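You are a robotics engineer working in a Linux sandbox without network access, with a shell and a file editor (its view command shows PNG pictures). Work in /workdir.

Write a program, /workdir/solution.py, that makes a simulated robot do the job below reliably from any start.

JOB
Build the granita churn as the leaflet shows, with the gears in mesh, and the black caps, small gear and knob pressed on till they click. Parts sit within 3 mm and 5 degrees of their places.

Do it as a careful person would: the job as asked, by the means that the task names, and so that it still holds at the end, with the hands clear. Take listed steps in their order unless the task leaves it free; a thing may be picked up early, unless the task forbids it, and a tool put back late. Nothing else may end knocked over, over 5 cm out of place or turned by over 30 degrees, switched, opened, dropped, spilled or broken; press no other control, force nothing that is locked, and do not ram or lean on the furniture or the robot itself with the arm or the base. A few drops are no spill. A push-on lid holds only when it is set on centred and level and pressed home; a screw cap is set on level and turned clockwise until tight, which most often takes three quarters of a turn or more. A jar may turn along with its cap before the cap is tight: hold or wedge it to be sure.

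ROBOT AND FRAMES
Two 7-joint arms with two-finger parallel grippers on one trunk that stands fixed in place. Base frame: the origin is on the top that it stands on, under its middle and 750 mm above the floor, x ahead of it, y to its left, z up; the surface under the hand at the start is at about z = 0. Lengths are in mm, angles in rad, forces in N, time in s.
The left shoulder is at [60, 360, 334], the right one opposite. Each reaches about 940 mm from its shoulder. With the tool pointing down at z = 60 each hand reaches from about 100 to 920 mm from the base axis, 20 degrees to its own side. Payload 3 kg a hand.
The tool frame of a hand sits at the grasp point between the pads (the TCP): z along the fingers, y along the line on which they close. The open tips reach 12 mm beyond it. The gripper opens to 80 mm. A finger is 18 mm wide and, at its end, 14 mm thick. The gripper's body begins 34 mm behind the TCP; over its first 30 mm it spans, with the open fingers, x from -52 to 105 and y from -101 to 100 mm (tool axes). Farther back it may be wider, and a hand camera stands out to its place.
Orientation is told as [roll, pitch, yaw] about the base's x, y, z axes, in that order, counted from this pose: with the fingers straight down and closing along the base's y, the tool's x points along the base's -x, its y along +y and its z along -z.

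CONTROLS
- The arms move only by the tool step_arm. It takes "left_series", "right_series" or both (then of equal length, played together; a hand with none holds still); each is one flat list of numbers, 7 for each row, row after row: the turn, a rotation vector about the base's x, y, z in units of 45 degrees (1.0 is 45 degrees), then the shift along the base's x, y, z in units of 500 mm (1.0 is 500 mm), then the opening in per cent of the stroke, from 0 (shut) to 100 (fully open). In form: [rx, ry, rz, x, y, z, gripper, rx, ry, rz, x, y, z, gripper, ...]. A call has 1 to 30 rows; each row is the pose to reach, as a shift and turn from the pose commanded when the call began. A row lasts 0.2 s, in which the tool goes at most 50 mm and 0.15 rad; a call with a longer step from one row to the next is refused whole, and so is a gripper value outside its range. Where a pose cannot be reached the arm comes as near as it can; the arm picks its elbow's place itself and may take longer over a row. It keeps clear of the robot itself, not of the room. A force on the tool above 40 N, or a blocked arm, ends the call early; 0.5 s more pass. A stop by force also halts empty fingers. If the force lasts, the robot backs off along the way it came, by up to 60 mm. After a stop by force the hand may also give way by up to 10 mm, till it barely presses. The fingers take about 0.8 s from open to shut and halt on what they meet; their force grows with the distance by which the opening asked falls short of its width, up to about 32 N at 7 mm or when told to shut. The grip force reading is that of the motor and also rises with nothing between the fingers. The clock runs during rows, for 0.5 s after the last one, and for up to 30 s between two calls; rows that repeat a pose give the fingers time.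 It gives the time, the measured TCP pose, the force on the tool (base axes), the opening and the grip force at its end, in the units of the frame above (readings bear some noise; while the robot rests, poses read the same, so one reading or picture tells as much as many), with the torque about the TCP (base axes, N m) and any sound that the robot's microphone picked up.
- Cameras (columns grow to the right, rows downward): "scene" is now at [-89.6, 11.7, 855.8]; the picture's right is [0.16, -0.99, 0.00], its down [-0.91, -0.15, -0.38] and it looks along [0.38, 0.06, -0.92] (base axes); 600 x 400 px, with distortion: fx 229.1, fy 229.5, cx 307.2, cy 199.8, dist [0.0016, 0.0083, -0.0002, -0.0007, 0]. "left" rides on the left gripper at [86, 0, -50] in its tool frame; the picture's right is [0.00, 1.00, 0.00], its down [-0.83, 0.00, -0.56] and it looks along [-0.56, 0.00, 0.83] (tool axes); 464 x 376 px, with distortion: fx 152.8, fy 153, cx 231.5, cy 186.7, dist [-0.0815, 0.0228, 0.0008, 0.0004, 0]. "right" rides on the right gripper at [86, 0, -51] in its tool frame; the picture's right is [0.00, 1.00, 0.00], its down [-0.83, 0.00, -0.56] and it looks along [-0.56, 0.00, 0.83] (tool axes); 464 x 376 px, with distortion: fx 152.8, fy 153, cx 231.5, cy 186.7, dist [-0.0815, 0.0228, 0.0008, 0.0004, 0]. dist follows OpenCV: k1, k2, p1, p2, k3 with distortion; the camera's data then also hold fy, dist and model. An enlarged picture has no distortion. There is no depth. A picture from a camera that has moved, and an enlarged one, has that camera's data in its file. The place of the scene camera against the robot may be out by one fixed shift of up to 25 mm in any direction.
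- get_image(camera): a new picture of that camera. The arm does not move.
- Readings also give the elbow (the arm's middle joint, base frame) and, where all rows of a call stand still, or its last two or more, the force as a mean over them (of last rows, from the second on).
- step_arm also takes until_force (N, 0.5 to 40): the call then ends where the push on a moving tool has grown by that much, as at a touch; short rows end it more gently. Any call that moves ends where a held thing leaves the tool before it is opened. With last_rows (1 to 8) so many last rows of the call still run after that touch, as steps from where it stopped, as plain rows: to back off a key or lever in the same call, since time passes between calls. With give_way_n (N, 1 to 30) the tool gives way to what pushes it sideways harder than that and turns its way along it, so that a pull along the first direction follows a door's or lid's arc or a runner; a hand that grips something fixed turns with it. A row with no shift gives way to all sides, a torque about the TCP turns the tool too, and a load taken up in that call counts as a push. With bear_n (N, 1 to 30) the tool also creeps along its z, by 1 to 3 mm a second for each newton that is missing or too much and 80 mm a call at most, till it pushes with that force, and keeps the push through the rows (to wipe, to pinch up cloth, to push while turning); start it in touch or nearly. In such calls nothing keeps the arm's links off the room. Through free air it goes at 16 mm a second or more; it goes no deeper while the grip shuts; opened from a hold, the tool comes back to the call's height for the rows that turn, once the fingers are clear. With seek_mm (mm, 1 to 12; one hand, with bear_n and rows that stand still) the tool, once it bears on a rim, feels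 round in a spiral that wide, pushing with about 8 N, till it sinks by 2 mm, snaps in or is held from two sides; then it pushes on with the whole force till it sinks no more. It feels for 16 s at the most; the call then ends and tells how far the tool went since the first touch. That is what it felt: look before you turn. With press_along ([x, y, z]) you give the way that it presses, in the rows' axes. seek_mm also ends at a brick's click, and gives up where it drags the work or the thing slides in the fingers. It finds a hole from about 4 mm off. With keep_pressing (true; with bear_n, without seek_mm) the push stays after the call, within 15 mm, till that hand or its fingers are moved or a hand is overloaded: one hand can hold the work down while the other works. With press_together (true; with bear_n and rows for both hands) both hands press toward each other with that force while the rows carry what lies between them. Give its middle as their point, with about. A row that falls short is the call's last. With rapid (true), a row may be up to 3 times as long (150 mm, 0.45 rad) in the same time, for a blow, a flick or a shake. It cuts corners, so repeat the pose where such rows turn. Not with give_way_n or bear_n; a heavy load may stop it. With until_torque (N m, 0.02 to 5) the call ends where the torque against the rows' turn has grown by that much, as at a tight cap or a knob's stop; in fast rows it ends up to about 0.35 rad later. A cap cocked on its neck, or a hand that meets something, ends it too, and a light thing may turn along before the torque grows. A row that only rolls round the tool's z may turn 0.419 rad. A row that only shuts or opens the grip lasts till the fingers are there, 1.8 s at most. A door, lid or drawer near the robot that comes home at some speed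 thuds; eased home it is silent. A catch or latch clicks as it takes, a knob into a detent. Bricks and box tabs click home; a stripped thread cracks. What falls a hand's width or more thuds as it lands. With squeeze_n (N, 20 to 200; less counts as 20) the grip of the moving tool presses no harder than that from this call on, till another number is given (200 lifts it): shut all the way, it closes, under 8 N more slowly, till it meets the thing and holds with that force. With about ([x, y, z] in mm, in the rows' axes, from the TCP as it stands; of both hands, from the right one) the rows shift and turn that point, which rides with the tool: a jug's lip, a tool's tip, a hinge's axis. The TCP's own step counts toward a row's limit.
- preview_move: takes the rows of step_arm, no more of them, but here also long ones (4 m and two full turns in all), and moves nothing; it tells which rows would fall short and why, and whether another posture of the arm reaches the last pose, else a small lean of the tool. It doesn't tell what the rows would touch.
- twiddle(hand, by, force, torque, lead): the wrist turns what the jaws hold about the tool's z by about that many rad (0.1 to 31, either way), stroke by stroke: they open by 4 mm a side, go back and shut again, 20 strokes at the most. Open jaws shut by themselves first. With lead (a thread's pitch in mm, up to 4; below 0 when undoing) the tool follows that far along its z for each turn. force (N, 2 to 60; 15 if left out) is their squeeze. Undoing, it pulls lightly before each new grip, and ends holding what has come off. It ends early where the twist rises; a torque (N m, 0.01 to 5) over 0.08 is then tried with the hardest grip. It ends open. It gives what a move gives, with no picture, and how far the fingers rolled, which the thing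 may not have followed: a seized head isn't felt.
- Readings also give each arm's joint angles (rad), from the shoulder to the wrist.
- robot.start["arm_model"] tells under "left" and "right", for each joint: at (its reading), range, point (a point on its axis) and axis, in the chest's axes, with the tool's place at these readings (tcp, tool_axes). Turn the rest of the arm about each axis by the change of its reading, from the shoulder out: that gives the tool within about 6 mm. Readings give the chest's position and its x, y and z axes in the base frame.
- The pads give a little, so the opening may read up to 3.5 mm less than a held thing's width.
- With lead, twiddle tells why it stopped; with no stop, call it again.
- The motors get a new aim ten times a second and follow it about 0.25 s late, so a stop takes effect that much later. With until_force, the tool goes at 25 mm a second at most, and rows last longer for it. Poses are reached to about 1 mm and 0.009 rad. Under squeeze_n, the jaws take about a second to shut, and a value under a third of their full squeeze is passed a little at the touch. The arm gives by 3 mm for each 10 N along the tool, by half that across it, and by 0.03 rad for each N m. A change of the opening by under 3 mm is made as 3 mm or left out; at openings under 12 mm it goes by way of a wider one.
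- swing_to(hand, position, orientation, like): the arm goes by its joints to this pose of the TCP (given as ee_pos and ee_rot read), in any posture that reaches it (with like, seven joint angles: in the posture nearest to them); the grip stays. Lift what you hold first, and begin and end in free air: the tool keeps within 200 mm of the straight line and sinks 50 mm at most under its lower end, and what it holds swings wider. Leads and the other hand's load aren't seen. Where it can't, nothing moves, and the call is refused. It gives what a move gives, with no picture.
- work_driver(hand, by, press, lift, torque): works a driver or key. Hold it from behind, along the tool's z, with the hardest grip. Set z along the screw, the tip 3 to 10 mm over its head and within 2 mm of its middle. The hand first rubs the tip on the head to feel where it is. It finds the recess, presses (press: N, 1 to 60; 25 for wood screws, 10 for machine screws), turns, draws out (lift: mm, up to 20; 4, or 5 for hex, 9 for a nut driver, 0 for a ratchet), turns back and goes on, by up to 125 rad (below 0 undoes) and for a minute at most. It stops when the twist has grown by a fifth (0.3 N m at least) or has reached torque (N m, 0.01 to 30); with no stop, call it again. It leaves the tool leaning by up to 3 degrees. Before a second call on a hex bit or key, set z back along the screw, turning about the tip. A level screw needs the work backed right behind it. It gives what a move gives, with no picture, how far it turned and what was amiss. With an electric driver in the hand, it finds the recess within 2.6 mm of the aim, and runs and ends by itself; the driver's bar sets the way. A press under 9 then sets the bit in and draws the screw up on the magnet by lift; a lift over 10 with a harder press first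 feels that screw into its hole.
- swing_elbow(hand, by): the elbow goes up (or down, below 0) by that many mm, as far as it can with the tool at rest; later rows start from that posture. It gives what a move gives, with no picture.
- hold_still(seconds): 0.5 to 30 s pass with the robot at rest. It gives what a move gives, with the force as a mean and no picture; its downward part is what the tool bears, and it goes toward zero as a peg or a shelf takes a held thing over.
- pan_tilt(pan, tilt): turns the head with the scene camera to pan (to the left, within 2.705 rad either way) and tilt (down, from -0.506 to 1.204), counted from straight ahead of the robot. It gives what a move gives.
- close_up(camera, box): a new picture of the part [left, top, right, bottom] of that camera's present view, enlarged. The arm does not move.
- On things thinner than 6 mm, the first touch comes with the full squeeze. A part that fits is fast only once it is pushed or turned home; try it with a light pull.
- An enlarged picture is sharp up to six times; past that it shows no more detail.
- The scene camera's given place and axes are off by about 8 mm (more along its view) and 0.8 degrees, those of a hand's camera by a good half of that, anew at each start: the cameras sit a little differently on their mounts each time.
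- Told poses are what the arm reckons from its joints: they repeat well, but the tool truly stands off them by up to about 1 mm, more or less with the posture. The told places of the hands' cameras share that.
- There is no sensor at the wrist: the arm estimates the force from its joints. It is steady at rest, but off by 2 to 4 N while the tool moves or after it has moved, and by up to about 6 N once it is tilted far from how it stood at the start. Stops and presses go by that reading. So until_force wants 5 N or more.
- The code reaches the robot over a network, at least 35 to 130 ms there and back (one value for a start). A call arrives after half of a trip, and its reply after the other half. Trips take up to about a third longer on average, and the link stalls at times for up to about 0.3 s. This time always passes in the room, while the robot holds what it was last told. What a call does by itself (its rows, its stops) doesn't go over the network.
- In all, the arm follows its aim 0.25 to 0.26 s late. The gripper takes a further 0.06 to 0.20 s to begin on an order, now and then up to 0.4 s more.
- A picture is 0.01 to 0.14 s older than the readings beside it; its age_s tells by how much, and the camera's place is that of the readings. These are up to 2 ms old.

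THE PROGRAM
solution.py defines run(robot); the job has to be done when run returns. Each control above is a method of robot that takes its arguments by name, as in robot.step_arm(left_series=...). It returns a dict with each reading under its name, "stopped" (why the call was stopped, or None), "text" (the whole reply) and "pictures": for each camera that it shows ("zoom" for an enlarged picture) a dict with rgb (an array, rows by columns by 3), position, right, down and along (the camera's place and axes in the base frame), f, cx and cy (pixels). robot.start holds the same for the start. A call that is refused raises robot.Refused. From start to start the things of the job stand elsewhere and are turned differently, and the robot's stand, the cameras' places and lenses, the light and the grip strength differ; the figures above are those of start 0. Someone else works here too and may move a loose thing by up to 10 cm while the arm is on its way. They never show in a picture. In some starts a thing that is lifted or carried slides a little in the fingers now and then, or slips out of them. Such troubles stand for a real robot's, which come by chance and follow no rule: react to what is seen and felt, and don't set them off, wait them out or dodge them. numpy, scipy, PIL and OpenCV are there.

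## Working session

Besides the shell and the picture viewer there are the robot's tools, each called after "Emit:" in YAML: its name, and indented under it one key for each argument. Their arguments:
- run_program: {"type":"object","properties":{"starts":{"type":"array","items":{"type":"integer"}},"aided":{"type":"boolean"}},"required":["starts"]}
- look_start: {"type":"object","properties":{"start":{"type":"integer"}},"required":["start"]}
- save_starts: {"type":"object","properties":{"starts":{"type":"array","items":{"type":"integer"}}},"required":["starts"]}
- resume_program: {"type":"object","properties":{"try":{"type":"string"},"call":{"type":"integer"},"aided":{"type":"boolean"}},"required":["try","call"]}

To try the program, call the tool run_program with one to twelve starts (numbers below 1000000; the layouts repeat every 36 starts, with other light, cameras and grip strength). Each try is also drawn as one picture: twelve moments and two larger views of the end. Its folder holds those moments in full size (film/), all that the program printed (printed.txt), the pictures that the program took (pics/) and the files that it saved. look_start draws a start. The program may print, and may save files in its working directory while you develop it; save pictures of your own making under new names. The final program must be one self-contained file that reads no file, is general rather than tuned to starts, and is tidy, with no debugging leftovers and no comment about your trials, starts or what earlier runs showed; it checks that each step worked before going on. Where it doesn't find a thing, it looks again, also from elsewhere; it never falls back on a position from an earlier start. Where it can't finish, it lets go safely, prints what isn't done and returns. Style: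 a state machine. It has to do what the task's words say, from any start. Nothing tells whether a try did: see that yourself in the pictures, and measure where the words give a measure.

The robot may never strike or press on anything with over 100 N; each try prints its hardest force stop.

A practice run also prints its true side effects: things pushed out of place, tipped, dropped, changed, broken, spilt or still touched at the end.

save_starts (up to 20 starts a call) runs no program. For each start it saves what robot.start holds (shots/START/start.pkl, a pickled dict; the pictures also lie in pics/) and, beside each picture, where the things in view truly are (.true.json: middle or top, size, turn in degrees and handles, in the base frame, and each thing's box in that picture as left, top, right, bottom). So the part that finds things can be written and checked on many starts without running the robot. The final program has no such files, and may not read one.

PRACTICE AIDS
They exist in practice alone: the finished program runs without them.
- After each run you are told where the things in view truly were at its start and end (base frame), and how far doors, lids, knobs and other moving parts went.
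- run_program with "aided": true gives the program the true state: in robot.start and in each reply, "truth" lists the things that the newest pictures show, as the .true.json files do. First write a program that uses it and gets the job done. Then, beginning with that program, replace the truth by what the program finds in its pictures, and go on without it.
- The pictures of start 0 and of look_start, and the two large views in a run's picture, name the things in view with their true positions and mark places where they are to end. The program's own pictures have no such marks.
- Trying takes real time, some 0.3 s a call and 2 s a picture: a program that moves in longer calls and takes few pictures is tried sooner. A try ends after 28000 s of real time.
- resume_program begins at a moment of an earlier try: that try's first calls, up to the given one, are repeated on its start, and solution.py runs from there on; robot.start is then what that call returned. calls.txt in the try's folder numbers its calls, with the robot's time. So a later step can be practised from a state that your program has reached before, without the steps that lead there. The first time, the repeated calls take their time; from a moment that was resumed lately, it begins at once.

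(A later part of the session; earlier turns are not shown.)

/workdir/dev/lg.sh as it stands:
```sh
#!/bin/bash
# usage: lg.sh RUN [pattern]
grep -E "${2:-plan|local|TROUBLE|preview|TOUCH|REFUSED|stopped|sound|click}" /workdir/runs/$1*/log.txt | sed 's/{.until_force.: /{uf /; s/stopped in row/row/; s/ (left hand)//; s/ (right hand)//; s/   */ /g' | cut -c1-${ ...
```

```bash
cd /workdir; dev/lg.sh 056_start243 "." 220 | grep -B12 -A8 -i -E "above 40|exceed|limit" | head -60; echo ======; dev/lg.sh 056_start242 "." 200 | grep -B34 -A40 "TROUBLE" | grep -v -E "edges|swing" | head -90
```

```text
 736.8 step_ l (2, [-0.4, -0.8, -32.3], 0) -> [408.0, -93.5, 210.7] F [-2.4, 1.2, -0.8] gap 17.2 
 736.8 fit fit_load [-0.02 0.03 0.05 0.07 -0. -0.03] 0.88
 736.8 edges 62
 736.8 edges 460
 736.8 fit <genexpr> [-0.07 -0.02 -0.22 0. 0. 0.15] 0.78
 736.8 fit <genexpr> [-0.07 0.17 -0.22 0. 0. 0.02] 0.83
 739.0 step_ l (1, [0.1, 0.7, -11.3], 0) -> [408.2, -92.6, 199.5] F [-1.8, 1.1, -2.7] gap 17.2 
 739.0 STATE lower 12 knob calls 600
 741.1 step_ l (8, [-0.0, -0.0, -12.0], 0) {uf 7.0} -> [408.2, -92.9, 187.6] F [-1.1, 0.5, -2.3] gap 17.2 
 742.1 step_ l (1, [-0.0, -0.0, -1.7], 0) {uf 7.0} -> [408.5, -93.1, 186.2] F [-1.0, 0.2, -1.7] gap 17.2 
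 742.1 STATE press 12 knob calls 602
 744.8 step_ l (11, [-0.0, -0.0, -12.7], 0) {uf 16} -> [407.8, -94.3, 179.7] F [-4.0, 2.1, 13.0] gap 16.6 
 747.5 step_ l (11, [-0.0, -0.0, -12.2], 0) {uf 23} -> [409.1, -93.8, 177.5] F [-3.0, 1.4, 0.0] gap 16.2 row 11: the force on the tool passed its limit at 40 N (the readings are from after the stop) {'heard': 'snap', 'st
 747.5 STATE release 12 knob calls 604
 748.5 step_ l (1, [0.0, 0.0, 0.0], 27) -> [409.1, -93.8, 177.5] F [-2.9, 1.1, -1.3] gap 27.2 {'stops so far': '1, the hardest at 40 N'}
 749.6 step_ l (3, [0.0, 0.0, 29.9], 27) -> [408.9, -93.5, 206.8] F [-1.8, -0.3, -3.2] gap 27.2 {'stops so far': '1, the hardest at 40 N'}
 750.5 step_ l (2, [-0.6, 0.5, 36.1], 27) -> [408.3, -93.2, 243.1] F [-4.0, 0.7, 0.8] gap 27.2 {'stops so far': '1, the hardest at 40 N'}
 750.5 STATE check 12 knob calls 607
 751.7 step_ l (1, [0.0, 0.0, 0.0], 80) -> [408.8, -93.1, 243.0] F [-4.0, 0.7, 0.2] gap 80.0 {'stops so far': '1, the hardest at 40 N'}
 753.2 swing l -> [411.1, -103.7, 241.4] F [-1.8, 0.8, -3.1] gap 80.0 {'stops so far': '1, the hardest at 40 N'}
 754.8 swing l -> [402.5, -88.6, 260.0] F [-0.4, 0.6, -2.3] gap 80.0 {'stops so far': '1, the hardest at 40 N'}
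======
 209.9 step_ r (3, [0.0, 0.0, 0.0], 0) {'bear_n': 12, 'seek_mm': 3, 'press_along': [0, 0, -1]} -> [372.3, -38.8, 172.3] F [1.3, 1.1, 6.3] gap 65.7 {'the right tool went since the first touch': [2.0, -
 211.2 step_ r (8, [-0.0, -0.0, -12.0], 0) {uf 7.0} -> [372.0, -39.3, 172.3] F [0.9, -1.0, 1.3] gap 65.7 row 4: TOUCH 
 211.2 HELD off chiller pack [-1.1 -4.7 1.2] tilt 3 0
 211.2 fit fit_load [ 1.13 0.18 -0.71 0.92 1.77 -0.14] 0.86
 211.2 fit fit_load [ 0.42 0.15 -0.13 0.74 0.03 -0.22] 0.87
 211.2 fit fit_load [ 0.24 0.27 -0.25 0.71 3.04 -0.08] 0.81
 211.2 fit fit_load [ 0.57 0.28 0.84 0.7 2.84 -0.13] 0.94
 211.2 fit fit_load [-0.06 0.37 -1.96 0.7 3.26 -0.14] 0.98
 211.2 fit fit_load [ 0.31 0.37 -0.24 0.67 3.07 -0.15] 0.98
 228.9 step_ r (3, [0.0, 0.0, 0.0], 0) {'bear_n': 12, 'seek_mm': 3, 'press_along': [0, 0, -1]} -> [372.1, -41.5, 172.6] F [-0.4, 2.2, 8.4] gap 65.7 {'the right tool went since the first touch': [0.1, 
 230.2 step_ r (8, [-0.0, -0.0, -12.0], 0) {uf 7.0} -> [371.9, -42.3, 172.5] F [-0.2, 1.9, 3.0] gap 65.7 row 3: TOUCH 
 230.2 HELD off chiller pack [-1.3 -1.1 8. ] tilt 3 3
 230.2 fit fit_load [-0.03 0.12 -0.02 0.03 0.11 -0.09] 0.68
 230.2 fit fit_load [ 0.23 0.42 -0.1 0.12 -0.27 -0.17] 0.93
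 230.2 fit fit_load [ 0.3 0.12 1.71 0.03 0.09 -0.11] 0.82
 230.2 fit fit_load [-0.06 0.1 -1.14 -0.01 0.39 -0.09] 0.82
 230.2 fit fit_load [ 0.25 0.08 0.05 -0.06 0.36 -0.01] 0.59
 230.2 fit fit_load [ 0.39 0.07 -0.17 -0.07 0.37 -0.01] 0.54
 247.8 step_ r (3, [0.0, 0.0, 0.0], 0) {'bear_n': 12, 'seek_mm': 3, 'press_along': [0, 0, -1]} -> [372.0, -44.6, 172.7] F [-0.1, 3.0, 6.2] gap 65.7 {'the right tool went since the first touch': [0.0, 
 249.1 step_ r (8, [-0.0, -0.0, -12.0], 0) {uf 7.0} -> [371.9, -45.0, 172.7] F [0.7, 1.4, 1.4] gap 65.7 row 3: TOUCH 
 249.1 fit fit_load [-0.4 0.16 0.12 -0.2 -1.01 -0.05] 0.78
 249.1 fit fit_load [-0.46 -0.02 -0.17 -0.16 0.27 -0.01] 0.79
 249.1 fit fit_load [-0.35 0.07 -0.91 -0.05 -1.69 0. ] 0.67
 249.1 fit fit_load [-0.75 -0.1 -0.08 -0.21 -0.98 0. ] 0.69
 249.1 fit fit_load [-0.76 -0.14 -0.47 -0.24 -0.88 0.06] 0.83
 249.1 fit fit_load [-0.32 -0.06 1.07 -0.13 -1.08 -0.01] 0.81
 266.5 step_ r (3, [0.0, 0.0, 0.0], 0) {'bear_n': 12, 'seek_mm': 3, 'press_along': [0, 0, -1]} -> [370.0, -46.3, 172.6] F [2.7, -0.3, 6.1] gap 65.7 {'the right tool went since the first touch': [-2.1,
 267.8 step_ r (8, [-0.0, -0.0, -12.0], 0) {uf 7.0} -> [368.9, -46.1, 172.7] F [0.1, 0.5, 1.6] gap 65.7 row 4: TOUCH 
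 267.8 fit fit_load [-0.56 -0.05 0.33 0.06 -1.02 0. ] 0.77
 267.8 fit fit_load [-0.19 -0.13 -0.33 -0.03 0.18 0.01] 0.78
 267.8 fit fit_load [-0.04 -0. -1.18 0.09 -1.86 0.02] 0.7
 267.8 fit fit_load [-0.58 -0.12 -0.07 -0.02 -0.89 0. ] 0.67
 267.8 fit fit_load [-0.48 -0.09 -0.15 0.04 -0.86 -0.01] 0.77
 267.8 fit fit_load [-0.26 -0.13 1.52 -0.02 -0.93 0.08] 0.77
 267.8 TROUBLE the chiller pack did not go in
 267.8 STATE recover 1 chiller pack calls 158
 269.1 step_ r (1, [0.0, 0.0, 11.5], 0) -> [368.6, -46.7, 184.4] F [-0.3, -0.2, 0.4] gap 65.7 
 270.9 step_ r (5, [0.4, 10.6, 108.1], 0) -> [369.1, -35.9, 292.7] F [0.3, 0.8, -0.2] gap 65.7 
 270.9 STATE route 1 chiller pack calls 160
 270.9 plan chiller pack right cost 3.68 grasp 66 0.2 fetch 0.28 [254. 24. 88. 0. 0. 179.] bring 3.38 [370. -37. 100. 2. -1. 90.] cpu 0.0
 270.9 STATE carry 1 chiller pack calls 160
 270.9 fit fit_load [-0.06 -0.04 -0.02 -0.06 0.49 -0.04] 0.73
 270.9 fit fit_load [-1.11 -0.04 0.55 -0.06 1.44 -0.03] 0.71
 270.9 fit fit_load [ 0.71 0.03 -0.58 0.2 -0.9 0.04] 0.78
 270.9 fit fit_load [ 1.23 0. -1.97 0.25 -1.72 0.07] 0.77
 270.9 fit fit_load [ 0.72 -0.06 -0.65 0.03 -0.61 0.01] 0.81
 270.9 fit fit_load [ 0.76 -0.17 0.97 -0.14 -0.38 0.07] 0.7
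 272.3 STATE insert 1 chiller pack calls 163
 272.3 HELD off chiller pack [-1.1 -1.2 8.7] tilt 1 1
 272.3 fit fit_load [ 0.07 -0.03 -0.1 -0.13 0.06 -0.09] 0.74
 272.3 fit fit_load [-0.32 -0. 0.29 -0.15 0.31 -0.08] 0.72
 272.3 fit fit_load [ 0.68 0.08 1.25 0.07 -0.85 -0.03] 0.76
 272.3 fit fit_load [-0.01 0.01 -1.41 -0.21 0.06 0.03] 0.71
 272.3 fit fit_load [ 0.09 0.05 -0.51 -0.2 -0.06 -0.04] 0.57
 272.3 fit fit_load [ 0.35 0.2 -0.29 0. -0.59 0.02] 0.54
 272.3 HELD off chiller pack [-1.1 -1.1 8.6] tilt 1 1
 272.3 fit sight_stand [-0.08 -0.05 0.03 0. 0. -0.19] 0.95
 274.5 step_ r (4, [-0.7, 0.5, -97.1], 0) -> [369.4, -36.8, 196.4] F [-0.3, 0.0, 0.9] gap 65.7 
 275.3 step_ r (1, [0.8, 0.1, -0.9], 0) -> [370.7, -36.9, 195.3] F [-0.1, 0.5, 0.4] gap 65.7 
 276.1 step_ r (1, [-0.5, 0.2, 0.2], 0) -> [370.5, -36.4, 195.3] F [0.8, -0.2, 1.1] gap 65.7 
 276.9 step_ r (1, [-0.3, -0.3, 0.2], 0) -> [369.4, -36.2, 195.6] F [1.1, -0.3, 0.7] gap 65.7 
 276.9 HELD off chiller pack [-0.6 -1.8 8.6] tilt 1 0
 276.9 fit fit_load [-0.58 -0.08 0.35 0.07 -0.14 -0.02] 0.75
 276.9 fit fit_load [-0.37 -0.12 -0.14 -0.03 0.58 -0.05] 0.79
 276.9 fit fit_load [-0.65 -0.11 1.96 -0.12 0.23 -0.03] 0.79
 276.9 fit fit_load [-0.88 -0.09 -0.85 -0.13 0.29 0.04] 0.82
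 276.9 fit fit_load [-0.73 -0.01 0.2 -0.06 0.1 -0.01] 0.59
 276.9 fit fit_load [-0.82 0.03 -0.3 -0.08 0.22 -0.02] 0.54
 276.9 NEW chiller pack [369.0, -38.0, 155.0] -1.0 1 was [[257, 328, 47], [470, 332, 47], [489, 38, 47], [313, 21, 59]]
 276.9 fit sight_stand [-0.15 -0.32 0.01 0. 0. 0.15] 0.88
 278.5 step_ r (1, [0.6, -1.2, -6.5], 0) -> [370.6, -38.1, 188.9] F [1.0, 1.0, -0.5] gap 65.7 
 279.3 step_ r (1, [-0.6, 0.7, 0.2], 0) -> [370.5, -37.1, 188.6] F [0.9, 1.7, 0.7] gap 65.7 
```

View /workdir/runs/055_start234/film.png

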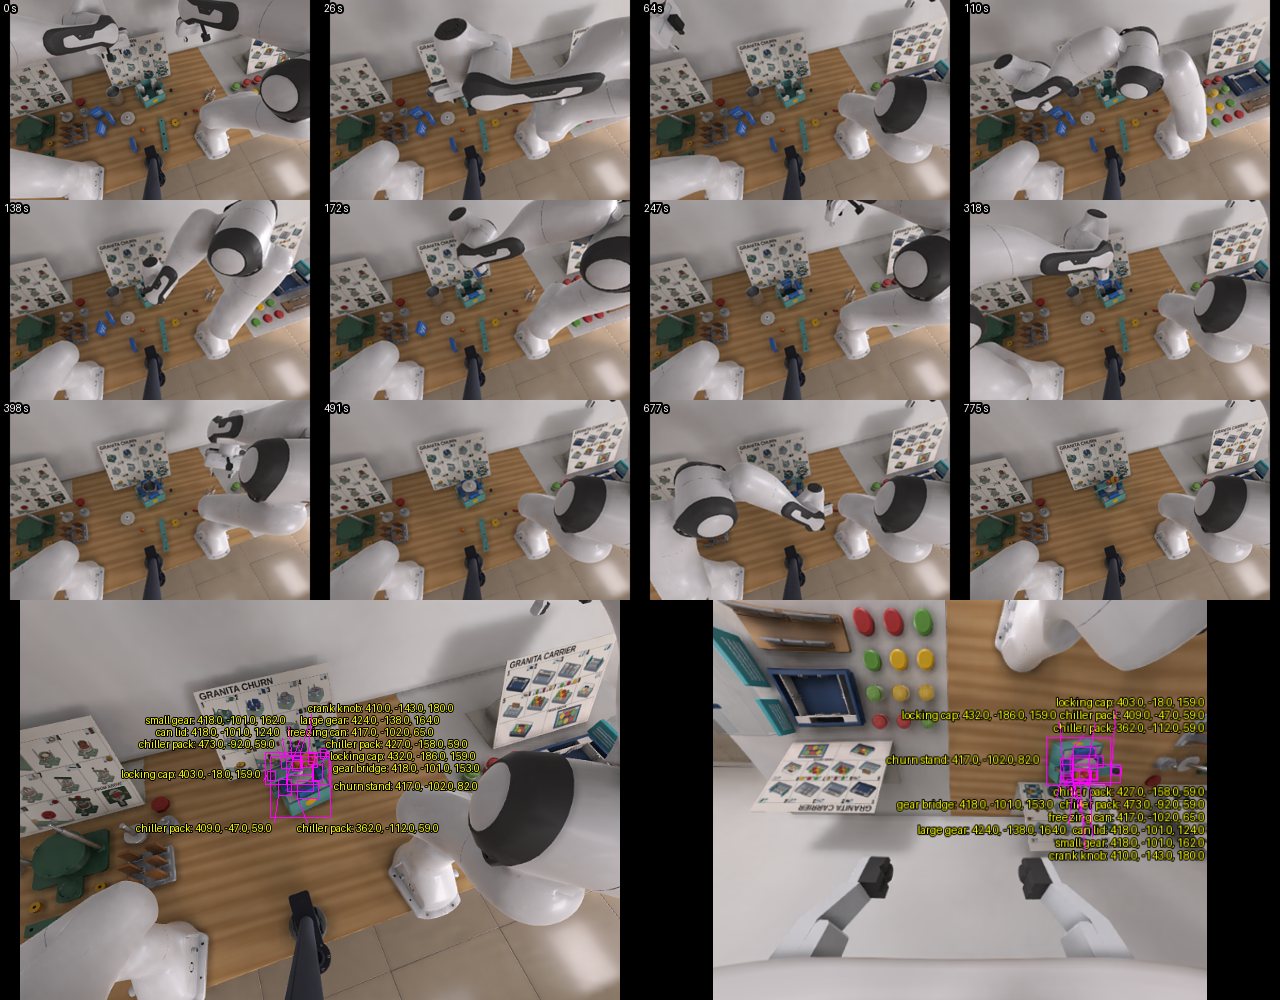

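```bash
cd /workdir && dev/lg.sh 054_start216 "." 170 | awk '$1>646 && $1<672' | grep -v -E "edges" | head -70; echo =====; dev/lg.sh 056_start242 "." 170 | awk '$1>170 && $1<211' | grep -v -E "edges" | head -60
```

```text
 647.4 step_ l (4, [0.4, 0.8, -94.5], 28) {uf 16.0} -> [351.1, -252.9, 60.8] F [0.2, -1.8, 1.0] gap 28.6 
 647.4 settle [ 0.31 -0.13 0. ] at [ 351.96 -252.95 -8.94] 0.76
 649.4 step_ l (6, [0.9, -0.0, -30.9], 28) {uf 8.0} -> [352.3, -252.8, 29.3] F [-0.6, -1.5, 1.1] gap 28.6 
 650.4 step_ l (2, [-0.3, -0.1, -4.4], 28) -> [352.5, -252.8, 24.6] F [0.5, -1.6, 1.1] gap 28.6 
 651.5 step_ l (1, [0.0, 0.0, 0.0], 0) -> [352.5, -252.8, 25.5] F [0.7, -1.5, 3.3] gap 15.7 
 651.5 fit fit_load [ 0.75 0.15 0.58 0.04 -0.62 0.04] 0.63
 651.5 STATE carry 10 small gear calls 515
 652.8 step_ l (3, [0.0, 0.0, 34.4], 0) -> [352.1, -252.7, 59.9] F [-0.3, -1.1, -1.8] gap 15.7 
 654.2 step_ l (4, [-1.1, -1.0, 95.0], 0) -> [350.6, -253.2, 154.2] F [-0.9, -2.5, -1.5] gap 15.7 
 654.2 HELD off small gear [-3.1 0.2 0.5] tilt 0 0
 654.2 fit fit_load [ 0.24 0.09 -0.13 0.16 -0.14 -0.01] 0.61
 656.6 swing l -> [355.2, -145.4, 250.9] F [0.0, -2.5, -1.1] gap 15.7 
 658.9 swing l -> [391.7, 15.9, 234.8] F [-0.7, -2.4, -0.3] gap 15.7 
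 658.9 STATE insert 10 small gear calls 521
 658.9 HELD off small gear [-1.4 2.5 0.7] tilt 0 0
 658.9 fit fit_load [ 0.17 0.1 -0.09 0.28 -0.17 -0.03] 0.67
 658.9 HELD off small gear [-1.3 2.4 0.7] tilt 0 1
 658.9 fit sight_stand [-0. -0.52 0.03 0. 0. 0.09] 1.0
 660.0 step_ l (1, [0.0, -0.1, -29.9], 0) -> [392.0, 15.5, 205.3] F [-0.9, -1.9, 1.3] gap 15.7 
 660.0 HELD off small gear [-1.8 2.8 0.2] tilt 0 0
 660.0 fit fit_load [-0.12 0.04 0.1 0.26 -0.34 -0.08] 0.64
 660.0 HELD off small gear [-1.8 3. 0.3] tilt 0 1
 660.0 fit sight_stand [-0.15 0.18 -0. 0. 0. -0.01] 0.99
 661.1 step_ l (1, [-0.2, 0.6, -11.8], 0) -> [391.8, 16.4, 193.5] F [-0.6, -0.7, 1.6] gap 15.7 
 661.1 STATE lower 10 small gear calls 527
 663.3 step_ l (8, [-0.0, -0.0, -12.0], 0) {uf 7.0} -> [391.9, 15.9, 181.9] F [1.1, -5.7, 2.4] gap 15.7 
 664.1 step_ l (1, [-0.0, -0.0, -2.9], 0) {uf 7.0} -> [392.1, 15.7, 179.0] F [0.5, -6.2, 3.0] gap 15.7 
 664.1 STATE press 10 small gear calls 529
 666.7 step_ l (11, [-0.0, -0.0, -12.4], 0) {uf 16} -> [392.6, 15.2, 176.2] F [-0.4, -5.1, 1.9] gap 15.7 row 10: TOUCH {'heard': 'snap'}
 666.7 STATE release 10 small gear calls 530
 667.7 step_ l (1, [0.0, 0.0, 0.0], 26) -> [391.3, 16.0, 176.0] F [-0.2, -2.4, 0.6] gap 25.8 
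 668.9 step_ l (3, [0.0, 0.0, 25.5], 26) -> [391.6, 16.5, 201.3] F [0.6, -1.7, -1.6] gap 25.8 
 670.0 step_ l (2, [0.4, 0.1, 34.0], 26) -> [392.1, 16.9, 235.4] F [-1.1, -1.2, -1.4] gap 25.8 
 670.0 STATE check 10 small gear calls 533
 671.2 step_ l (1, [0.0, 0.0, 0.0], 80) -> [392.1, 16.9, 235.3] F [-1.1, -1.2, -1.4] gap 79.5 
=====
 172.3 step_ r (4, [-0.3, -0.1, -94.7], 78) {uf 16.0} -> [254.0, 23.7, 123.2] F [-1.4, 0.1, 1.3] gap 80.0 
 172.3 settle [-0.07 0.11 2.17] at [254. 23.49 91.46] 0.69
 174.3 step_ r (6, [-0.0, -0.2, -30.7], 78) {uf 8.0} -> [254.2, 23.7, 92.0] F [-0.9, -0.1, 1.6] gap 80.0 
 175.3 step_ r (2, [-0.2, -0.2, -4.5], 78) -> [254.3, 23.7, 88.1] F [-0.7, -0.3, 2.5] gap 80.0 
 177.0 step_ r (1, [0.0, 0.0, 0.0], 0) -> [254.3, 23.4, 87.8] F [-0.5, -1.1, 2.6] gap 66.1 
 177.0 fit fit_load [ 0.28 0. 0.56 -1.29 0.13 0.16] 0.98
 177.0 STATE carry 1 chiller pack calls 128
 178.3 step_ r (3, [0.0, 0.0, 34.7], 0) -> [253.6, 23.1, 121.9] F [0.5, -2.2, 0.6] gap 66.1 
 179.7 step_ r (4, [0.4, 0.6, 95.6], 0) -> [254.0, 23.9, 217.9] F [1.7, -0.5, -0.5] gap 66.1 
 179.7 fit fit_load [-0.29 -0.54 0.6 1.16 -0.42 0.19] 0.81
 179.7 fit fit_load [ 0.14 -0.53 0.18 1.17 -0.38 0.21] 0.81
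 179.7 fit fit_load [-0.22 -0.47 -1.1 1.21 -0.5 0.08] 0.66
 179.7 fit fit_load [-0.24 -0.42 -0.98 1.2 -0.45 0.04] 0.59
 179.7 fit fit_load [-0.25 -0.4 0.38 1.14 -0.4 0.09] 0.7
 179.7 fit fit_load [-0.19 -0.32 1.55 1.17 -0.46 0. ] 0.65
 182.6 swing r -> [369.4, -36.5, 292.2] F [0.3, 0.8, 2.7] gap 66.1 
 182.6 STATE insert 1 chiller pack calls 133
 182.6 fit fit_load [ 0.05 -0.3 -0.15 -0.46 0.68 0.25] 0.85
 182.6 fit fit_load [ 0.4 -0.25 -0.1 -0.45 -0.01 0.29] 0.87
 182.6 fit fit_load [ 0.71 0.01 -0.34 0.14 -0.68 0.09] 0.74
 182.6 fit fit_load [ 0.91 0.02 -1.24 0.27 -1.08 -0.05] 0.66
 182.6 fit fit_load [ 0.39 -0.17 -0.22 -0.15 -0.12 0.1 ] 0.65
 182.6 fit fit_load [ 0.74 -0.07 1.26 0.02 -0.62 0.02] 0.68
 182.6 fit sight_stand [ 0.3 1.38 0.01 0. 0. -0.07] 0.9
 184.7 step_ r (4, [0.1, -0.2, -104.8], 0) -> [369.7, -35.9, 188.2] F [0.6, -0.5, 1.6] gap 66.1 
 185.5 step_ r (1, [-0.2, -0.8, -0.8], 0) -> [369.2, -37.1, 187.1] F [0.7, -0.4, 0.8] gap 66.1 
 186.3 step_ r (1, [0.3, 0.4, 0.3], 0) -> [369.3, -35.9, 187.7] F [1.1, 0.3, 0.3] gap 66.1 
 187.1 step_ r (1, [0.2, -0.8, -0.3], 0) -> [370.0, -37.5, 187.0] F [1.1, 0.7, 0.4] gap 66.1 
 187.1 fit fit_load [-0.84 -0.11 0.4 0.05 0.17 0.1 ] 0.92
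 187.1 fit fit_load [-0.07 -0.18 -0.05 0.01 -0.61 0.14] 0.91
 187.1 fit fit_load [-0.57 0.04 -0.43 0.2 -0.28 -0.02] 0.71
 187.1 fit fit_load [-0.6 0.11 0.35 0.19 -0.27 -0.02] 0.64
 187.1 fit fit_load [-0.62 0.12 0.36 0.12 -0.26 0.05] 0.84
 187.1 fit fit_load [-0.28 0.12 1.81 0.06 -0.51 0.01] 0.82
 187.1 HELD off chiller pack [-1.9 -1.8 0.5] tilt 1 0
 187.1 fit sight_stand [ 0.44 -0.12 -0.02 0. 0. 0.27] 0.93
 188.5 step_ r (1, [-0.4, -0.5, -10.8], 0) -> [368.9, -37.8, 176.5] F [2.3, 2.0, 0.1] gap 66.1 
 189.3 step_ r (1, [0.7, -0.2, -0.3], 0) -> [370.0, -38.3, 175.7] F [2.3, 2.1, 0.1] gap 66.1 
 189.3 STATE lower 1 chiller pack calls 143
 191.0 step_ r (8, [-0.0, -0.0, -12.0], 0) {uf 7.0} -> [370.4, -37.6, 173.3] F [2.5, 1.7, 1.0] gap 66.1 row 5: TOUCH 
 192.3 step_ r (8, [-0.0, -0.0, -12.0], 0) {uf 7.0} -> [370.4, -37.7, 173.3] F [2.1, 2.2, 1.0] gap 66.1 row 4: TOUCH 
 192.3 HELD off chiller pack [-1.5 -2.5 0.2] tilt 1 0
 192.3 fit fit_load [-0.08 0.09 -0.01 0.1 0.4 0.06] 0.92
 192.3 fit fit_load [-0.42 0.1 -0.06 0.13 0.25 0.08] 0.94
 192.3 fit fit_load [-0.04 0.17 -0.15 0.15 0.35 -0.02] 0.69
 192.3 fit fit_load [-0.07 0.2 0.25 0.11 0.38 -0.03] 0.73
 192.3 fit fit_load [-0.13 0.21 -0.12 0.06 0.45 0.01] 0.93
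 192.3 fit fit_load [-0.04 0.28 1.51 0.04 0.39 0.01] 0.89
 209.9 step_ r (3, [0.0, 0.0, 0.0], 0) {'bear_n': 12, 'seek_mm': 3, 'press_along': [0, 0, -1]} -> [372.3, -38.8, 172.3] F [1.3, 1.1, 6.3] gap 65.7 {'the right tool went s
```

```bash
cd /workdir && dev/lg.sh 056_start245 "plan|TROUBLE|REFUSED|preview|STATE (make|tug|trim)" 230 | grep -B4 -A3 TROUBLE | head -50; cat src/d_fit.py | sed -n 120,302p
```

```text
 218.6 REFUSED swing_to it found no way there; nothing moved [ 72. 130. 219.] [1.13 0.03 0.37 2.34 0.22 0.87 0.99]
 218.6 preview right hand would fall short: row 18, 19, 20, 21, 22, 23, 24, 25, 26, 27, 28, 29 (row 18: the arm would meet the other arm; short by 4.0 mm and 0.017 rad; no clear posture reaches the last pose from here; it does wit
 220.5 REFUSED swing_to it found no way there; nothing moved [ 72. 130. 219.] [1.13 0.03 0.37 2.34 0.22 0.87 0.99]
 220.5 preview right hand would fall short: row 14, 15, 16, 17, 18, 19, 20, 21, 22, 23, 24 (row 14: the arm would meet the other arm; short by 7.0 mm and 0.017 rad; no clear posture reaches the last pose from here; it does with th
 220.5 TROUBLE the right arm found no clear way
 222.0 plan chiller pack right cost 4.61 grasp 20 0.6 fetch 2.68 [ 72. 130. 89. 0. -11. -160.] bring 1.93 [419. -14. 101. -0. -11. 95.] cpu 1.6
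 222.0 REFUSED swing_to it found no way there; nothing moved [ 72. 130. 219.] [ 0.88 0.04 0.62 2.34 0.21 0.87 -2.14]
 230.4 preview right hand would fall short: row 22, 23, 24, 25, 26, 27, 28, 29, 30 (row 22: the arm would meet the other arm; short by 3.0 mm and 0.07 rad; no clear posture reaches the last pose from here; it does with the tool tu
--
 232.3 REFUSED swing_to it found no way there; nothing moved [ 72. 130. 219.] [ 0.88 0.04 0.62 2.34 0.21 0.87 -2.14]
 232.3 preview right hand would fall short: row 18, 19, 20, 21, 22, 23, 24, 25, 26, 27, 28, 29 (row 18: the arm would meet the other arm; short by 5.0 mm and 0.07 rad; no clear posture reaches the last pose from here; it does with
 234.1 REFUSED swing_to it found no way there; nothing moved [ 72. 130. 219.] [ 0.88 0.04 0.62 2.34 0.21 0.87 -2.14]
 234.1 preview right hand would fall short: row 15, 16, 17, 18, 19, 20, 21, 22, 23, 24, 25 (row 15: the arm would meet the other arm; short by 3.0 mm and 0.035 rad; no clear posture reaches the last pose from here; it does with th
 234.1 TROUBLE the right arm found no clear way
 235.1 plan chiller pack right cost 4.75 grasp 20 0.0 fetch 3.05 [ 72. 130. 88. 0. 0. -160.] bring 1.7 [419. -13. 99. 0. 0. 95.] cpu 1.7
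 235.1 REFUSED swing_to it found no way there; nothing moved [141. 141. 217.] [ 0.03 0.23 1.38 2.33 -0.32 0.79 -1.85]
 243.6 preview right hand would fall short: row 24, 25, 26, 27, 28, 29, 30 (row 24: the arm would meet the other arm; short by 3.0 mm and 0.035 rad; no clear posture reaches the last pose from here; it does with the tool turned by
--
 250.4 REFUSED swing_to it found no way there; nothing moved [141. 141. 217.] [ 0.03 0.23 1.38 2.33 -0.32 0.79 -1.85]
 250.4 preview right hand would fall short: row 29, 30 (row 29: the arm would meet the other arm; short by 4.0 mm and 0.017 rad; no clear posture reaches the last pose from here; it does with the tool turned by [0.244, 0.087, 0.0]
 252.5 REFUSED swing_to it found no way there; nothing moved [141. 141. 217.] [ 0.03 0.23 1.38 2.33 -0.32 0.79 -1.85]
 252.5 preview right hand would fall short: row 17, 18, 19, 20 (row 17: the arm would meet the other arm; short by 4.0 mm and 0.017 rad; no clear posture reaches the last pose from here; it does with the tool turned by [0.244, 0.0
 252.5 TROUBLE the right arm found no clear way
 253.4 plan chiller pack right cost 4.82 grasp 20 0.0 fetch 3.12 [ 72. 130. 88. 0. 0. 20.] bring 1.7 [419. -13. 99. 0. 0. 95.] cpu 1.7
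 253.4 REFUSED swing_to it found no way there; nothing moved [141. 141. 217.] [ 0.04 0.22 1.38 2.33 -0.3 0.79 1.28]
 268.6 preview right hand would fall short: row 13, 14, 15, 16, 17, 18, 19, 20, 21, 22, 23 (row 13: the arm would meet the other arm; short by 1.0 mm and 0.052 rad; no clear posture reaches the last pose from here; it does with th
--
 275.4 REFUSED swing_to it found no way there; nothing moved [141. 141. 217.] [ 0.04 0.22 1.38 2.33 -0.3 0.79 1.28]
 275.4 preview right hand would fall short: row 9, 10, 11, 12, 13, 14, 15, 16, 17, 18, 19, 20, 21, 22, 23, 24, 25, 26, 27, 28, 29, 30 (row 9: the arm would meet the other arm; short by 2.0 mm and 0.052 rad; no clear posture reache
 277.1 REFUSED swing_to it found no way there; nothing moved [141. 141. 217.] [ 0.04 0.22 1.38 2.33 -0.3 0.79 1.28]
 277.1 preview right hand would fall short: row 15, 16, 17, 18, 19, 20, 21, 22 (row 15: the arm would meet the other arm; short by 4.0 mm and 0.017 rad; no clear posture reaches the last pose from here; it does with the tool turne
 277.1 TROUBLE the right arm found no clear way
 278.1 plan chiller pack right cost 4.96 grasp 66 0.2 fetch 3.26 [ 72. 130. 88. 0. 0. 110.] bring 1.7 [419. -13. 99. 0. 0. 5.] cpu 1.7
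 324.3 plan chiller pack right cost 6.99 grasp 66 2.8 fetch 4.48 [107. 225. 95. 0. -36. 97.] bring 2.51 [ 262. -300. 95. 0. -36. 180.] cpu 4.2
 348.7 REFUSED swing_to it found no way there; nothing moved [345. 133. 293.] [ 0.86 -0.03 0.1 2.37 -1.5 0.2 0.37]
    def blurred(self, sigma):
        """The picture's tones, blurred."""
        return cv2.GaussianBlur(tones_of(self.rgb, 20), (0, 0), sigma)

    def shows(self, points, margin=1.5):
        """Which points (base frame) lie in the picture with no blocker before them."""
        shown = self.contains(self.project(points))
        for shape, pose in self.blockers:
            back = inverse(pose)
            shown[shown] = ~shape.hides(carry(back, points[shown]), carry(back, origin(self.pose)), margin)
        return shown


def edge_normals(shape, pose, view, points, directions):
    """The edges' normals in the picture, and the change of tone to be expected along each."""
    pixels = view.project(carry(pose, points))
    normals = unit(view.project(carry(pose, points + 0.1 * directions)) - pixels)[:, ::-1] * (1, -1)
    if shape.paint.tint is None:
        return normals, np.zeros((len(points), 3))
    back, step = inverse(pose), np.clip(0.7 / view.pixel_size(origin(pose)), 1, 4) * normals
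    sides = carry(back, origin(view.pose) + view.rays(np.vstack([pixels + step, pixels - step])))
    ahead, behind = shape.shows_paint(sides, carry(back, origin(view.pose))).reshape(2, -1).astype(float)
    return normals, np.outer(ahead - behind, unit(np.array(shape.paint.tint, float)))


def visible_edges(shape, pose, view, spacing=5.0):
    """The shape's edge points (own frame) that the view should show, with what edge_normals() tells."""
    eye = carry(inverse(pose), origin(view.pose))
    points, directions = shape.edges(eye, spacing * view.pixel_size(origin(pose)))
    keep = view.shows(carry(pose, points))
    keep[keep] = ~shape.hides(points[keep], eye)
    if not keep.any():
        return points[keep], np.zeros((0, 2)), np.zeros((0, 3))
    return (points[keep], *edge_normals(shape, pose, view, points[keep], directions[keep]))


def edge_count(shape, pose, views):
    return sum(len(visible_edges(shape, pose, view)[0]) for view in views)


def edge_strength(change, expected):
    """0 to 1: how much a change of tone looks like an edge; one of the wrong sense counts little."""
    size = norm(change)
    sense = (change * expected).sum(-1) / np.maximum(size, 1e-6)
    return size / (size + 0.05) * np.clip(0.8 + 2 * sense, 0.1, 1)


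def nearest_edges(view, pixels, normals, expected, reach):
    """For each pixel, the offset along its normal to the likeliest edge, and that edge's strength."""
    blur = round(max(0.7, reach / 6), 1)
    offsets = np.arange(-reach - blur, reach + 1.2 * blur, blur / 2)
    lines = pixels[:, None] + offsets[:, None] * normals[:, None]
    along = normals[:, None, ::-1] * (1, -1)
    profile = np.mean([sample(view.blurred(blur), lines + side * along) for side in (-1.5, 0, 1.5)], 0)
    change = profile[:, 2:] - profile[:, :-2]
    slope = norm(change)
    before, here, after = slope[:, :-2], slope[:, 1:-1], slope[:, 2:]
    places = offsets[2:-2] + blur / 4 * (after - before) / np.maximum(2 * here - before - after, 1e-9)
    peaks = (here > before) & (here >= after) & (here > 0.01)
    strength = peaks * edge_strength(change[:, 1:-1], expected[:, None])
    best = (strength * np.exp(-np.minimum((1.5 * places / reach) ** 2, 20))).argmax(1)
    rows = np.arange(len(pixels))
    return places[rows, best] * (strength[rows, best] > 0), strength[rows, best]


def best_step(shape, pose, views, steps, blur):
    """The pose after the one of `steps` (as for nudged) that lays its edges best on the views'."""
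    steps = np.asarray(steps, float)
    turns = Rotation.from_rotvec(steps[:, 3:]).as_matrix()
    score = np.zeros(len(steps))
    for view in views:
        points, normals, expected = visible_edges(shape, pose, view, 4.0)
        every = slice(None, None, len(points) // 160 + 1)
        points, normals, expected = points[every], normals[every], expected[every]
        if len(points):
            pixels = view.project(carry(pose, points @ turns.transpose(0, 2, 1) + steps[:, None, :3]))
            image = view.blurred(round(blur, 1))
            change = sample(image, pixels + normals * blur / 2) - sample(image, pixels - normals * blur / 2)
            score += (edge_strength(change, expected) * view.contains(pixels)).mean(1)
    return nudged(pose, steps[score.argmax()])


def search(shape, pose, views, span, pitch=3.0):
    """Tries all poses within `span` (as for nudged) of the given one, about `pitch` pixels apart."""
    size = np.mean([view.pixel_size(origin(pose)) for view in views])
    extent = norm(shape.edges(Z * 1e3, 10.0)[0][:, :2]).max()
    scale = np.r_[np.ones(3), np.full(3, extent)] / size
    while np.prod(2 * np.ceil(span * scale / pitch) + 1) > 4000:
        pitch *= 1.15
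    axes = [np.linspace(-out, out, 2 * int(np.ceil(out * each / pitch)) + 1) for out, each in zip(span, scale)]
    pose = best_step(shape, pose, views, list(itertools.product(*axes)), 0.6 * pitch)
    return search(shape, pose, views, (np.asarray(span) > 0) * pitch / scale) if pitch > 4.5 else pose


def pixel_slopes(view, pose, points, normals):
    """How far each edge point moves along its normal for a small nudge of the shape, and of the camera."""
    to_camera = inverse(view.pose) @ pose
    local = carry(to_camera, points)
    pull = view.f / local[:, 2:] * np.c_[normals, -(normals * local[:, :2]).sum(1) / local[:, 2]]
    own = pull @ to_camera[:3, :3]
    return np.hstack([own, np.cross(points, own), -pull, -np.cross(local, pull)])


def fit(shape, pose, views, freedom, reaches=(8, 5, 3, 2, 2), camera_freedom=np.zeros(6)):
    """Refines a pose on the views' edges; `freedom` is how far it may be out, as for nudged().

    With `camera_freedom` the views' own poses are refined too, all by the same nudge.
    Returns the pose and the share of the shape's edges that the pictures bear out.
    """
    freedom = np.r_[freedom, camera_freedom].astype(float)
    free = np.flatnonzero(freedom)
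    total, support = np.zeros(12), 0.0
    for reach in reaches:
        rows, misses, weights = [], [], []
        for view in views:
            points, normals, expected = visible_edges(shape, pose, view)
            if len(points):
                offsets, strength = nearest_edges(view, view.project(carry(pose, points)), normals, expected, reach)
                rows.append(pixel_slopes(view, pose, points, normals)[:, free])
                misses.append(offsets)
                weights.append(strength)
        if sum(map(len, misses)) < 12:
            return pose, 0.0
        rows, misses, weights = np.vstack(rows), np.concatenate(misses), np.concatenate(weights)
        prior = 4.0 / freedom[free] ** 2
        step = np.zeros(len(free))
        for width in reach * np.array([0.6, 0.4, 0.3, 0.25, 0.25]):
            trust = weights / (1 + ((misses - rows @ step) / width) ** 2) ** 2
            step = np.linalg.solve(rows.T * trust @ rows + np.diag(prior),
                                   rows.T * trust @ misses - prior * total[free])
        support = np.mean((weights > 0.2) & (np.abs(misses - rows @ step) < 1.2))
        change = np.zeros(12)
        change[free] = step
        pose, total = nudged(pose, change[:6]), total + change
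        for view in views:
            view.pose = nudged(view.pose, change[6:])
    return pose, float(support)


def best_fit(shape, starts, views, freedom):
    return max((fit(shape, start, views, freedom) for start in starts), key=lambda each: each[1])


def fit_camera(shape, pose, views, known):
    """Corrects the poses of one camera's views of a shape that stands on the bench; returns what fit() does.

    Each view alone shows the shape somewhere else, which gives a first guess at the camera's offset
    and, unless that is well `known`, at the shape's place.
    """
    fits = [fit(shape, search(shape, pose, [view], (24, 24, 0, 0, 0, 0.05)), [view], (6, 6, 12, 0, 0, 0.05),
                (12, 8, 5, 3, 2)) for view in views]
    weights = np.repeat([support ** 2 for _, support in fits], 3)
    rows = np.vstack([np.c_[X, Y, -view.pose[:3, :3]] for view in views]) * np.r_[[not known] * 2, 1, 1, 1]
    misses = np.concatenate([origin(each) - origin(pose) for each, _ in fits])
    guess = np.linalg.solve(rows.T * weights @ rows + 0.02 * np.eye(5), rows.T * weights @ misses)
    for view in views:
        view.pose = view.pose @ shift(*guess[2:])
    if not known:
        pose = standing(*origin(pose)[:2] + guess[:2], 0, yaw_of(max(fits, key=lambda each: each[1])[0]))
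    freedom = (1, 1, 1, 0, 0, 0.015) if known else (8, 8, 1, 0, 0, 0.05)
    return fit(shape, pose, views, freedom, (10, 7, 5, 3, 2, 2), (8, 8, 8, 0.02, 0.02, 0.02))


def evidence(shape, pose, view):
    """How far a view bears a pose out: by the edges, by the paint, and how much of the shape it shows."""
    points, normals, expected = visible_edges(shape, pose, view)
    if len(points) < 8:
        return 0.0, 0.0, 0.0
    offsets, strength = nearest_edges(view, view.project(carry(pose, points)), normals, expected, 3)
    support = np.mean((strength > 0.2) * np.clip(2 - np.abs(offsets) / 0.9, 0, 1))
    outline = view.project(carry(pose, shape.skin))
    low, high = outline.min(0), outline.max(0)
    pitch = (high - low).max() / 22
    pixels = np.stack(np.meshgrid(*[np.arange(a - 3 * pitch, b + 3 * pitch, pitch) for a, b in zip(low, high)]), -1)
    back, eye = inverse(pose), origin(view.pose)
    depth = view.pixel_size(carry(pose, shape.skin.mean(0))) * view.f
    sights = (eye + view.rays(pixels) * depth).reshape(-1, 3)
    inside = shape.shows_paint(carry(back, sights), carry(back, eye)).reshape(pixels.shape[:2])
    around = ndimage.binary_dilation(inside, iterations=3) & ~ndimage.binary_dilation(inside)
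    shown = view.shows(sights).reshape(inside.shape)
    like = sample(view.likeness(shape.paint), pixels)
    inner, outer = [like[mask & shown].sum() / max((mask & shown).sum(), 1) for mask in (inside, around)]
    return float(support), float(inner - 0.7 * outer), (inside & shown).sum() / max(inside.sum(), 1)
```

```bash
cd /workdir && for r in runs/05[456]_*; do grep -A3 -E "STATE grasp 10 small" $r/log.txt >/dev/null; awk '/STATE grasp 10 small/{f=1} f&&/fit fit_load/{print FILENAME,$0; f=0}' $r/log.txt | cut -c1-140; done; ls runs/054_start216/dbg | awk -F_ '$1>645 && $1<661'; cat dev/mont.py
```

```text
runs/054_start216/log.txt  651.5      fit fit_load [ 0.75  0.15  0.58  0.04 -0.62  0.04] 0.63
runs/054_start217/log.txt  668.1      fit fit_load [ 0.42  0.13 -0.5  -0.19  0.14 -0.04] 0.75
runs/054_start223/log.txt  612.8      fit fit_load [-0.4   0.53 -0.02 -0.69 -0.06 -0.03] 0.92
runs/054_start227/log.txt  616.3      fit fit_load [ 0.11 -0.   -0.04  0.38  0.99 -0.03] 0.81
runs/054_start228/log.txt  623.1      fit fit_load [ 0.55  0.08 -0.12  0.45 -0.36 -0.12] 0.91
runs/054_start229/log.txt  611.6      fit fit_load [ 0.04  0.03 -0.3   0.61 -0.06 -0.09] 0.77
runs/054_start230/log.txt  745.5      fit fit_load [ 0.67 -0.06 -0.26  0.18 -0.5  -0.  ] 0.86
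runs/055_start231/log.txt  587.7      fit fit_load [ 0.16  0.22 -0.05 -0.05  0.31 -0.06] 0.86
runs/055_start232/log.txt  764.8      fit fit_load [ 0.02  0.3  -0.28  0.17  0.02  0.03] 0.85
runs/055_start233/log.txt  775.9      fit fit_load [-0.21 -0.37 -0.33 -0.3   0.05 -0.15] 0.9
runs/055_start234/log.txt  634.8      fit fit_load [ 0.65  0.29 -0.41 -0.89  0.11  0.02] 0.84
runs/055_start236/log.txt  627.9      fit fit_load [ 1.45  0.01 -0.46  0.06 -0.1  -0.1 ] 0.87
runs/055_start238/log.txt  622.3      fit fit_load [-0.15 -0.01 -0.45  0.07  0.58 -0.1 ] 0.85
runs/055_start239/log.txt  886.5      fit fit_load [ 0.01 -0.44  0.09 -0.08 -0.28  0.02] 0.87
runs/056_start240/log.txt  679.3      fit fit_load [ 0.49  0.29 -0.98  0.09 -0.18 -0.12] 0.94
runs/056_start241/log.txt  552.5      fit fit_load [-0.26  0.15 -0.22 -0.22 -0.29  0.03] 0.96
runs/056_start242/log.txt  786.7      fit fit_load [ 0.34  0.13 -0.48 -0.19 -0.23  0.01] 0.82
runs/056_start243/log.txt  636.7      fit fit_load [ 0.02  0.15 -0.1   0.41 -0.13 -0.03] 0.97
runs/056_start244/log.txt  705.8      fit fit_load [-0.04  0.53  0.2  -0.42  0.44 -0.01] 0.7
runs/056_start245/log.txt  750.5      fit fit_load [ 0.03 -0.27 -0.46 -0.12  0.13 -0.05] 0.88
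runs/056_start246/log.txt  744.9      fit fit_load [ 0.56  0.53 -0.27  0.06  0.12 -0.06] 0.82
0647.4_167_grasp.jpg
0651.5_168_grasp.jpg
0654.2_169_carry.jpg
0658.9_170_insert.jpg
0658.9_171_insert.jpg
0660.0_172_insert.jpg
0660.0_173_insert.jpg
import sys, cv2, numpy as np
def mont(out, files, cols=2, scale=1.0, rot=False):
    ims=[cv2.imread(f) if isinstance(f,str) else f for f in files]
    if rot: ims=[i[::-1,::-1] for i in ims]
    ims=[cv2.resize(i,None,fx=scale,fy=scale,interpolation=cv2.INTER_CUBIC if scale>1 else cv2.INTER_AREA) for i in ims]
    h=max(i.shape[0] for i in ims); w=max(i.shape[1] for i in ims)
    rows=(len(ims)+cols-1)//cols
    M=np.zeros((rows*h,cols*w,3),np.uint8)
    for k,i in enumerate(ims):
        r,c=divmod(k,cols); M[r*h:r*h+i.shape[0],c*w:c*w+i.shape[1]]=i
    cv2.imwrite(out,M)
if __name__=='__main__':
    a=sys.argv
    mont(a[1],a[5:],int(a[2]),float(a[3]),int(a[4]))
```

```bash
cd /workdir && d=runs/054_start216/dbg; python3 dev/mont.py /tmp/a.png 3 1.0 0 $d/0647.4_167* $d/0651.5_168* $d/0654.2_169* $d/0658.9_170* $d/0660.0_172* runs/054_start228/dbg/0623.1*
```

```text
(no output)
```

View /tmp/a.png

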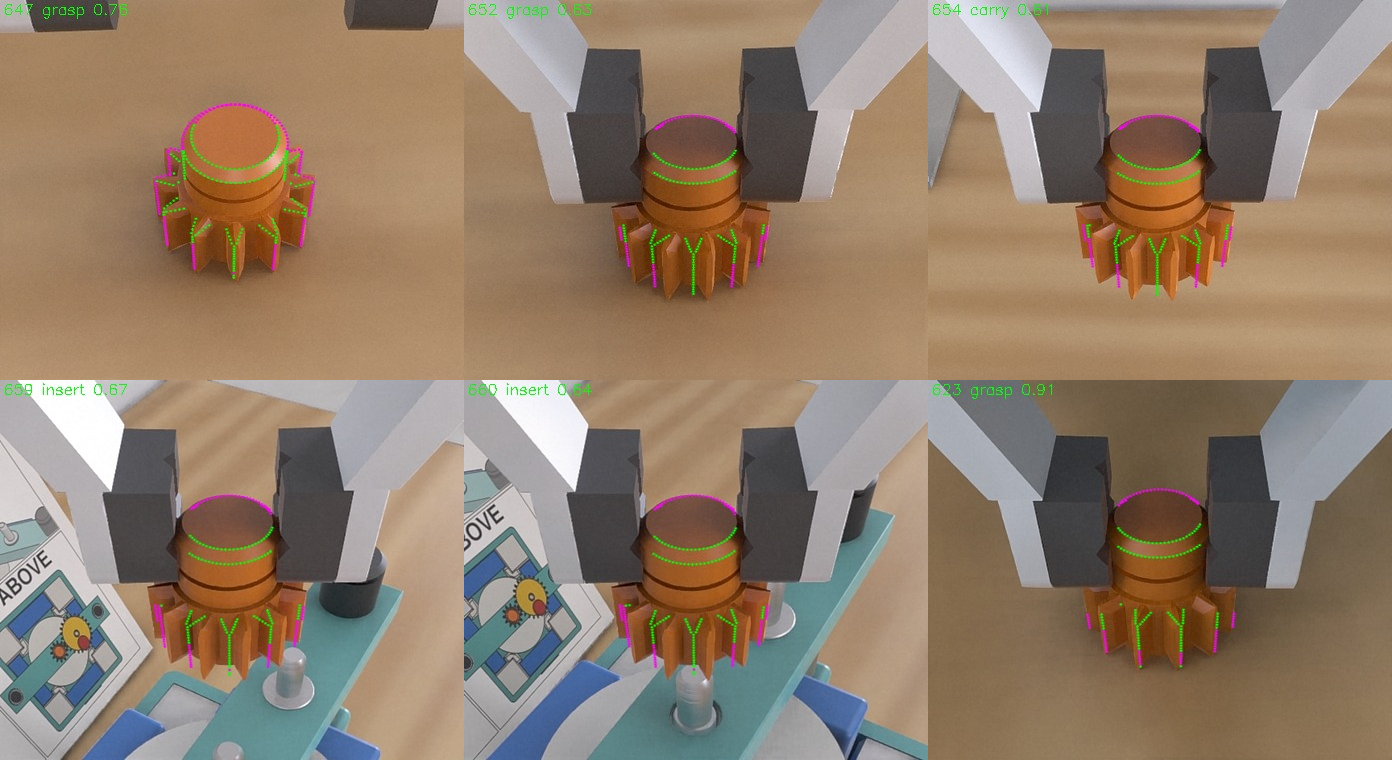

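```bash
cd /workdir && grep -E "settle|STATE (grasp|approach) 7|NEW gear bridge" runs/051_start223/log.txt | awk '/STATE approach 7/{f=1} f' | head -8; for r in runs/05[0-6]_*; do awk '/STATE grasp 7 bridge/{f=1} f&&/settle/{printf "%s ", $NF; f=0}' $r/log.txt; done; echo; ls runs/051_start223/dbg | grep grasp | awk -F_ '$1>400' | head -4;  d=runs/055_start239/dbg; python3 dev/mont.py /tmp/a.png 3 1.0 0 $d/0600.7* $d/0646.7* $(ls runs/051_start223/dbg/*grasp* | awk -F/ '{split($4,a,"_"); if (a[1]>0) print}' | tail -2 | head -1)
```

```text
 444.0 STATE approach 7 bridge calls 359
 460.0      settle [ 0.68  0.8  -0.05] at [ 236.18 -211.83  -90.77] 0.97
 460.0 STATE grasp 7 bridge calls 366
 466.6      NEW gear bridge [240.0, -160.0, 13.0] -91.0 0 was [[236, -213, 13]]
 466.6      settle [-1.5   3.54 -0.24] at [ 239.74 -210.38  -91.02] 0.46
 473.4      NEW gear bridge [236.0, -160.0, 143.0] -91.0 0 was [[236, -213, 13], [240, -160, 13]]
 475.4      NEW gear bridge [265.0, 44.0, 143.0] -120.0 0 was [[236, -213, 13], [240, -160, 13], [236, -160, 143]]
 483.6 STATE approach 7 bridge calls 385
0.89 0.85 0.83 0.94 0.93 0.87 0.93 0.95 0.76 0.84 0.83 0.77 0.78 0.94 0.83 0.91 0.87 0.93 0.46 0.53 0.82 0.94 0.73 0.95 0.96 0.78 0.92 0.96 0.71 0.85 0.78 0.88 0.89 0.88 0.91 0.87 0.92 0.64 0.91 0.89 0.9 0.66 0.95 0.87 0.79 0.44 0.37 0.78 0.82 0.73 0.95 0.96 0.89 0.71 0.94 0.9 0.72 
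0411.1_139_grasp.jpg
0415.0_140_grasp.jpg
0466.6_153_grasp.jpg
0470.8_154_grasp.jpg
```

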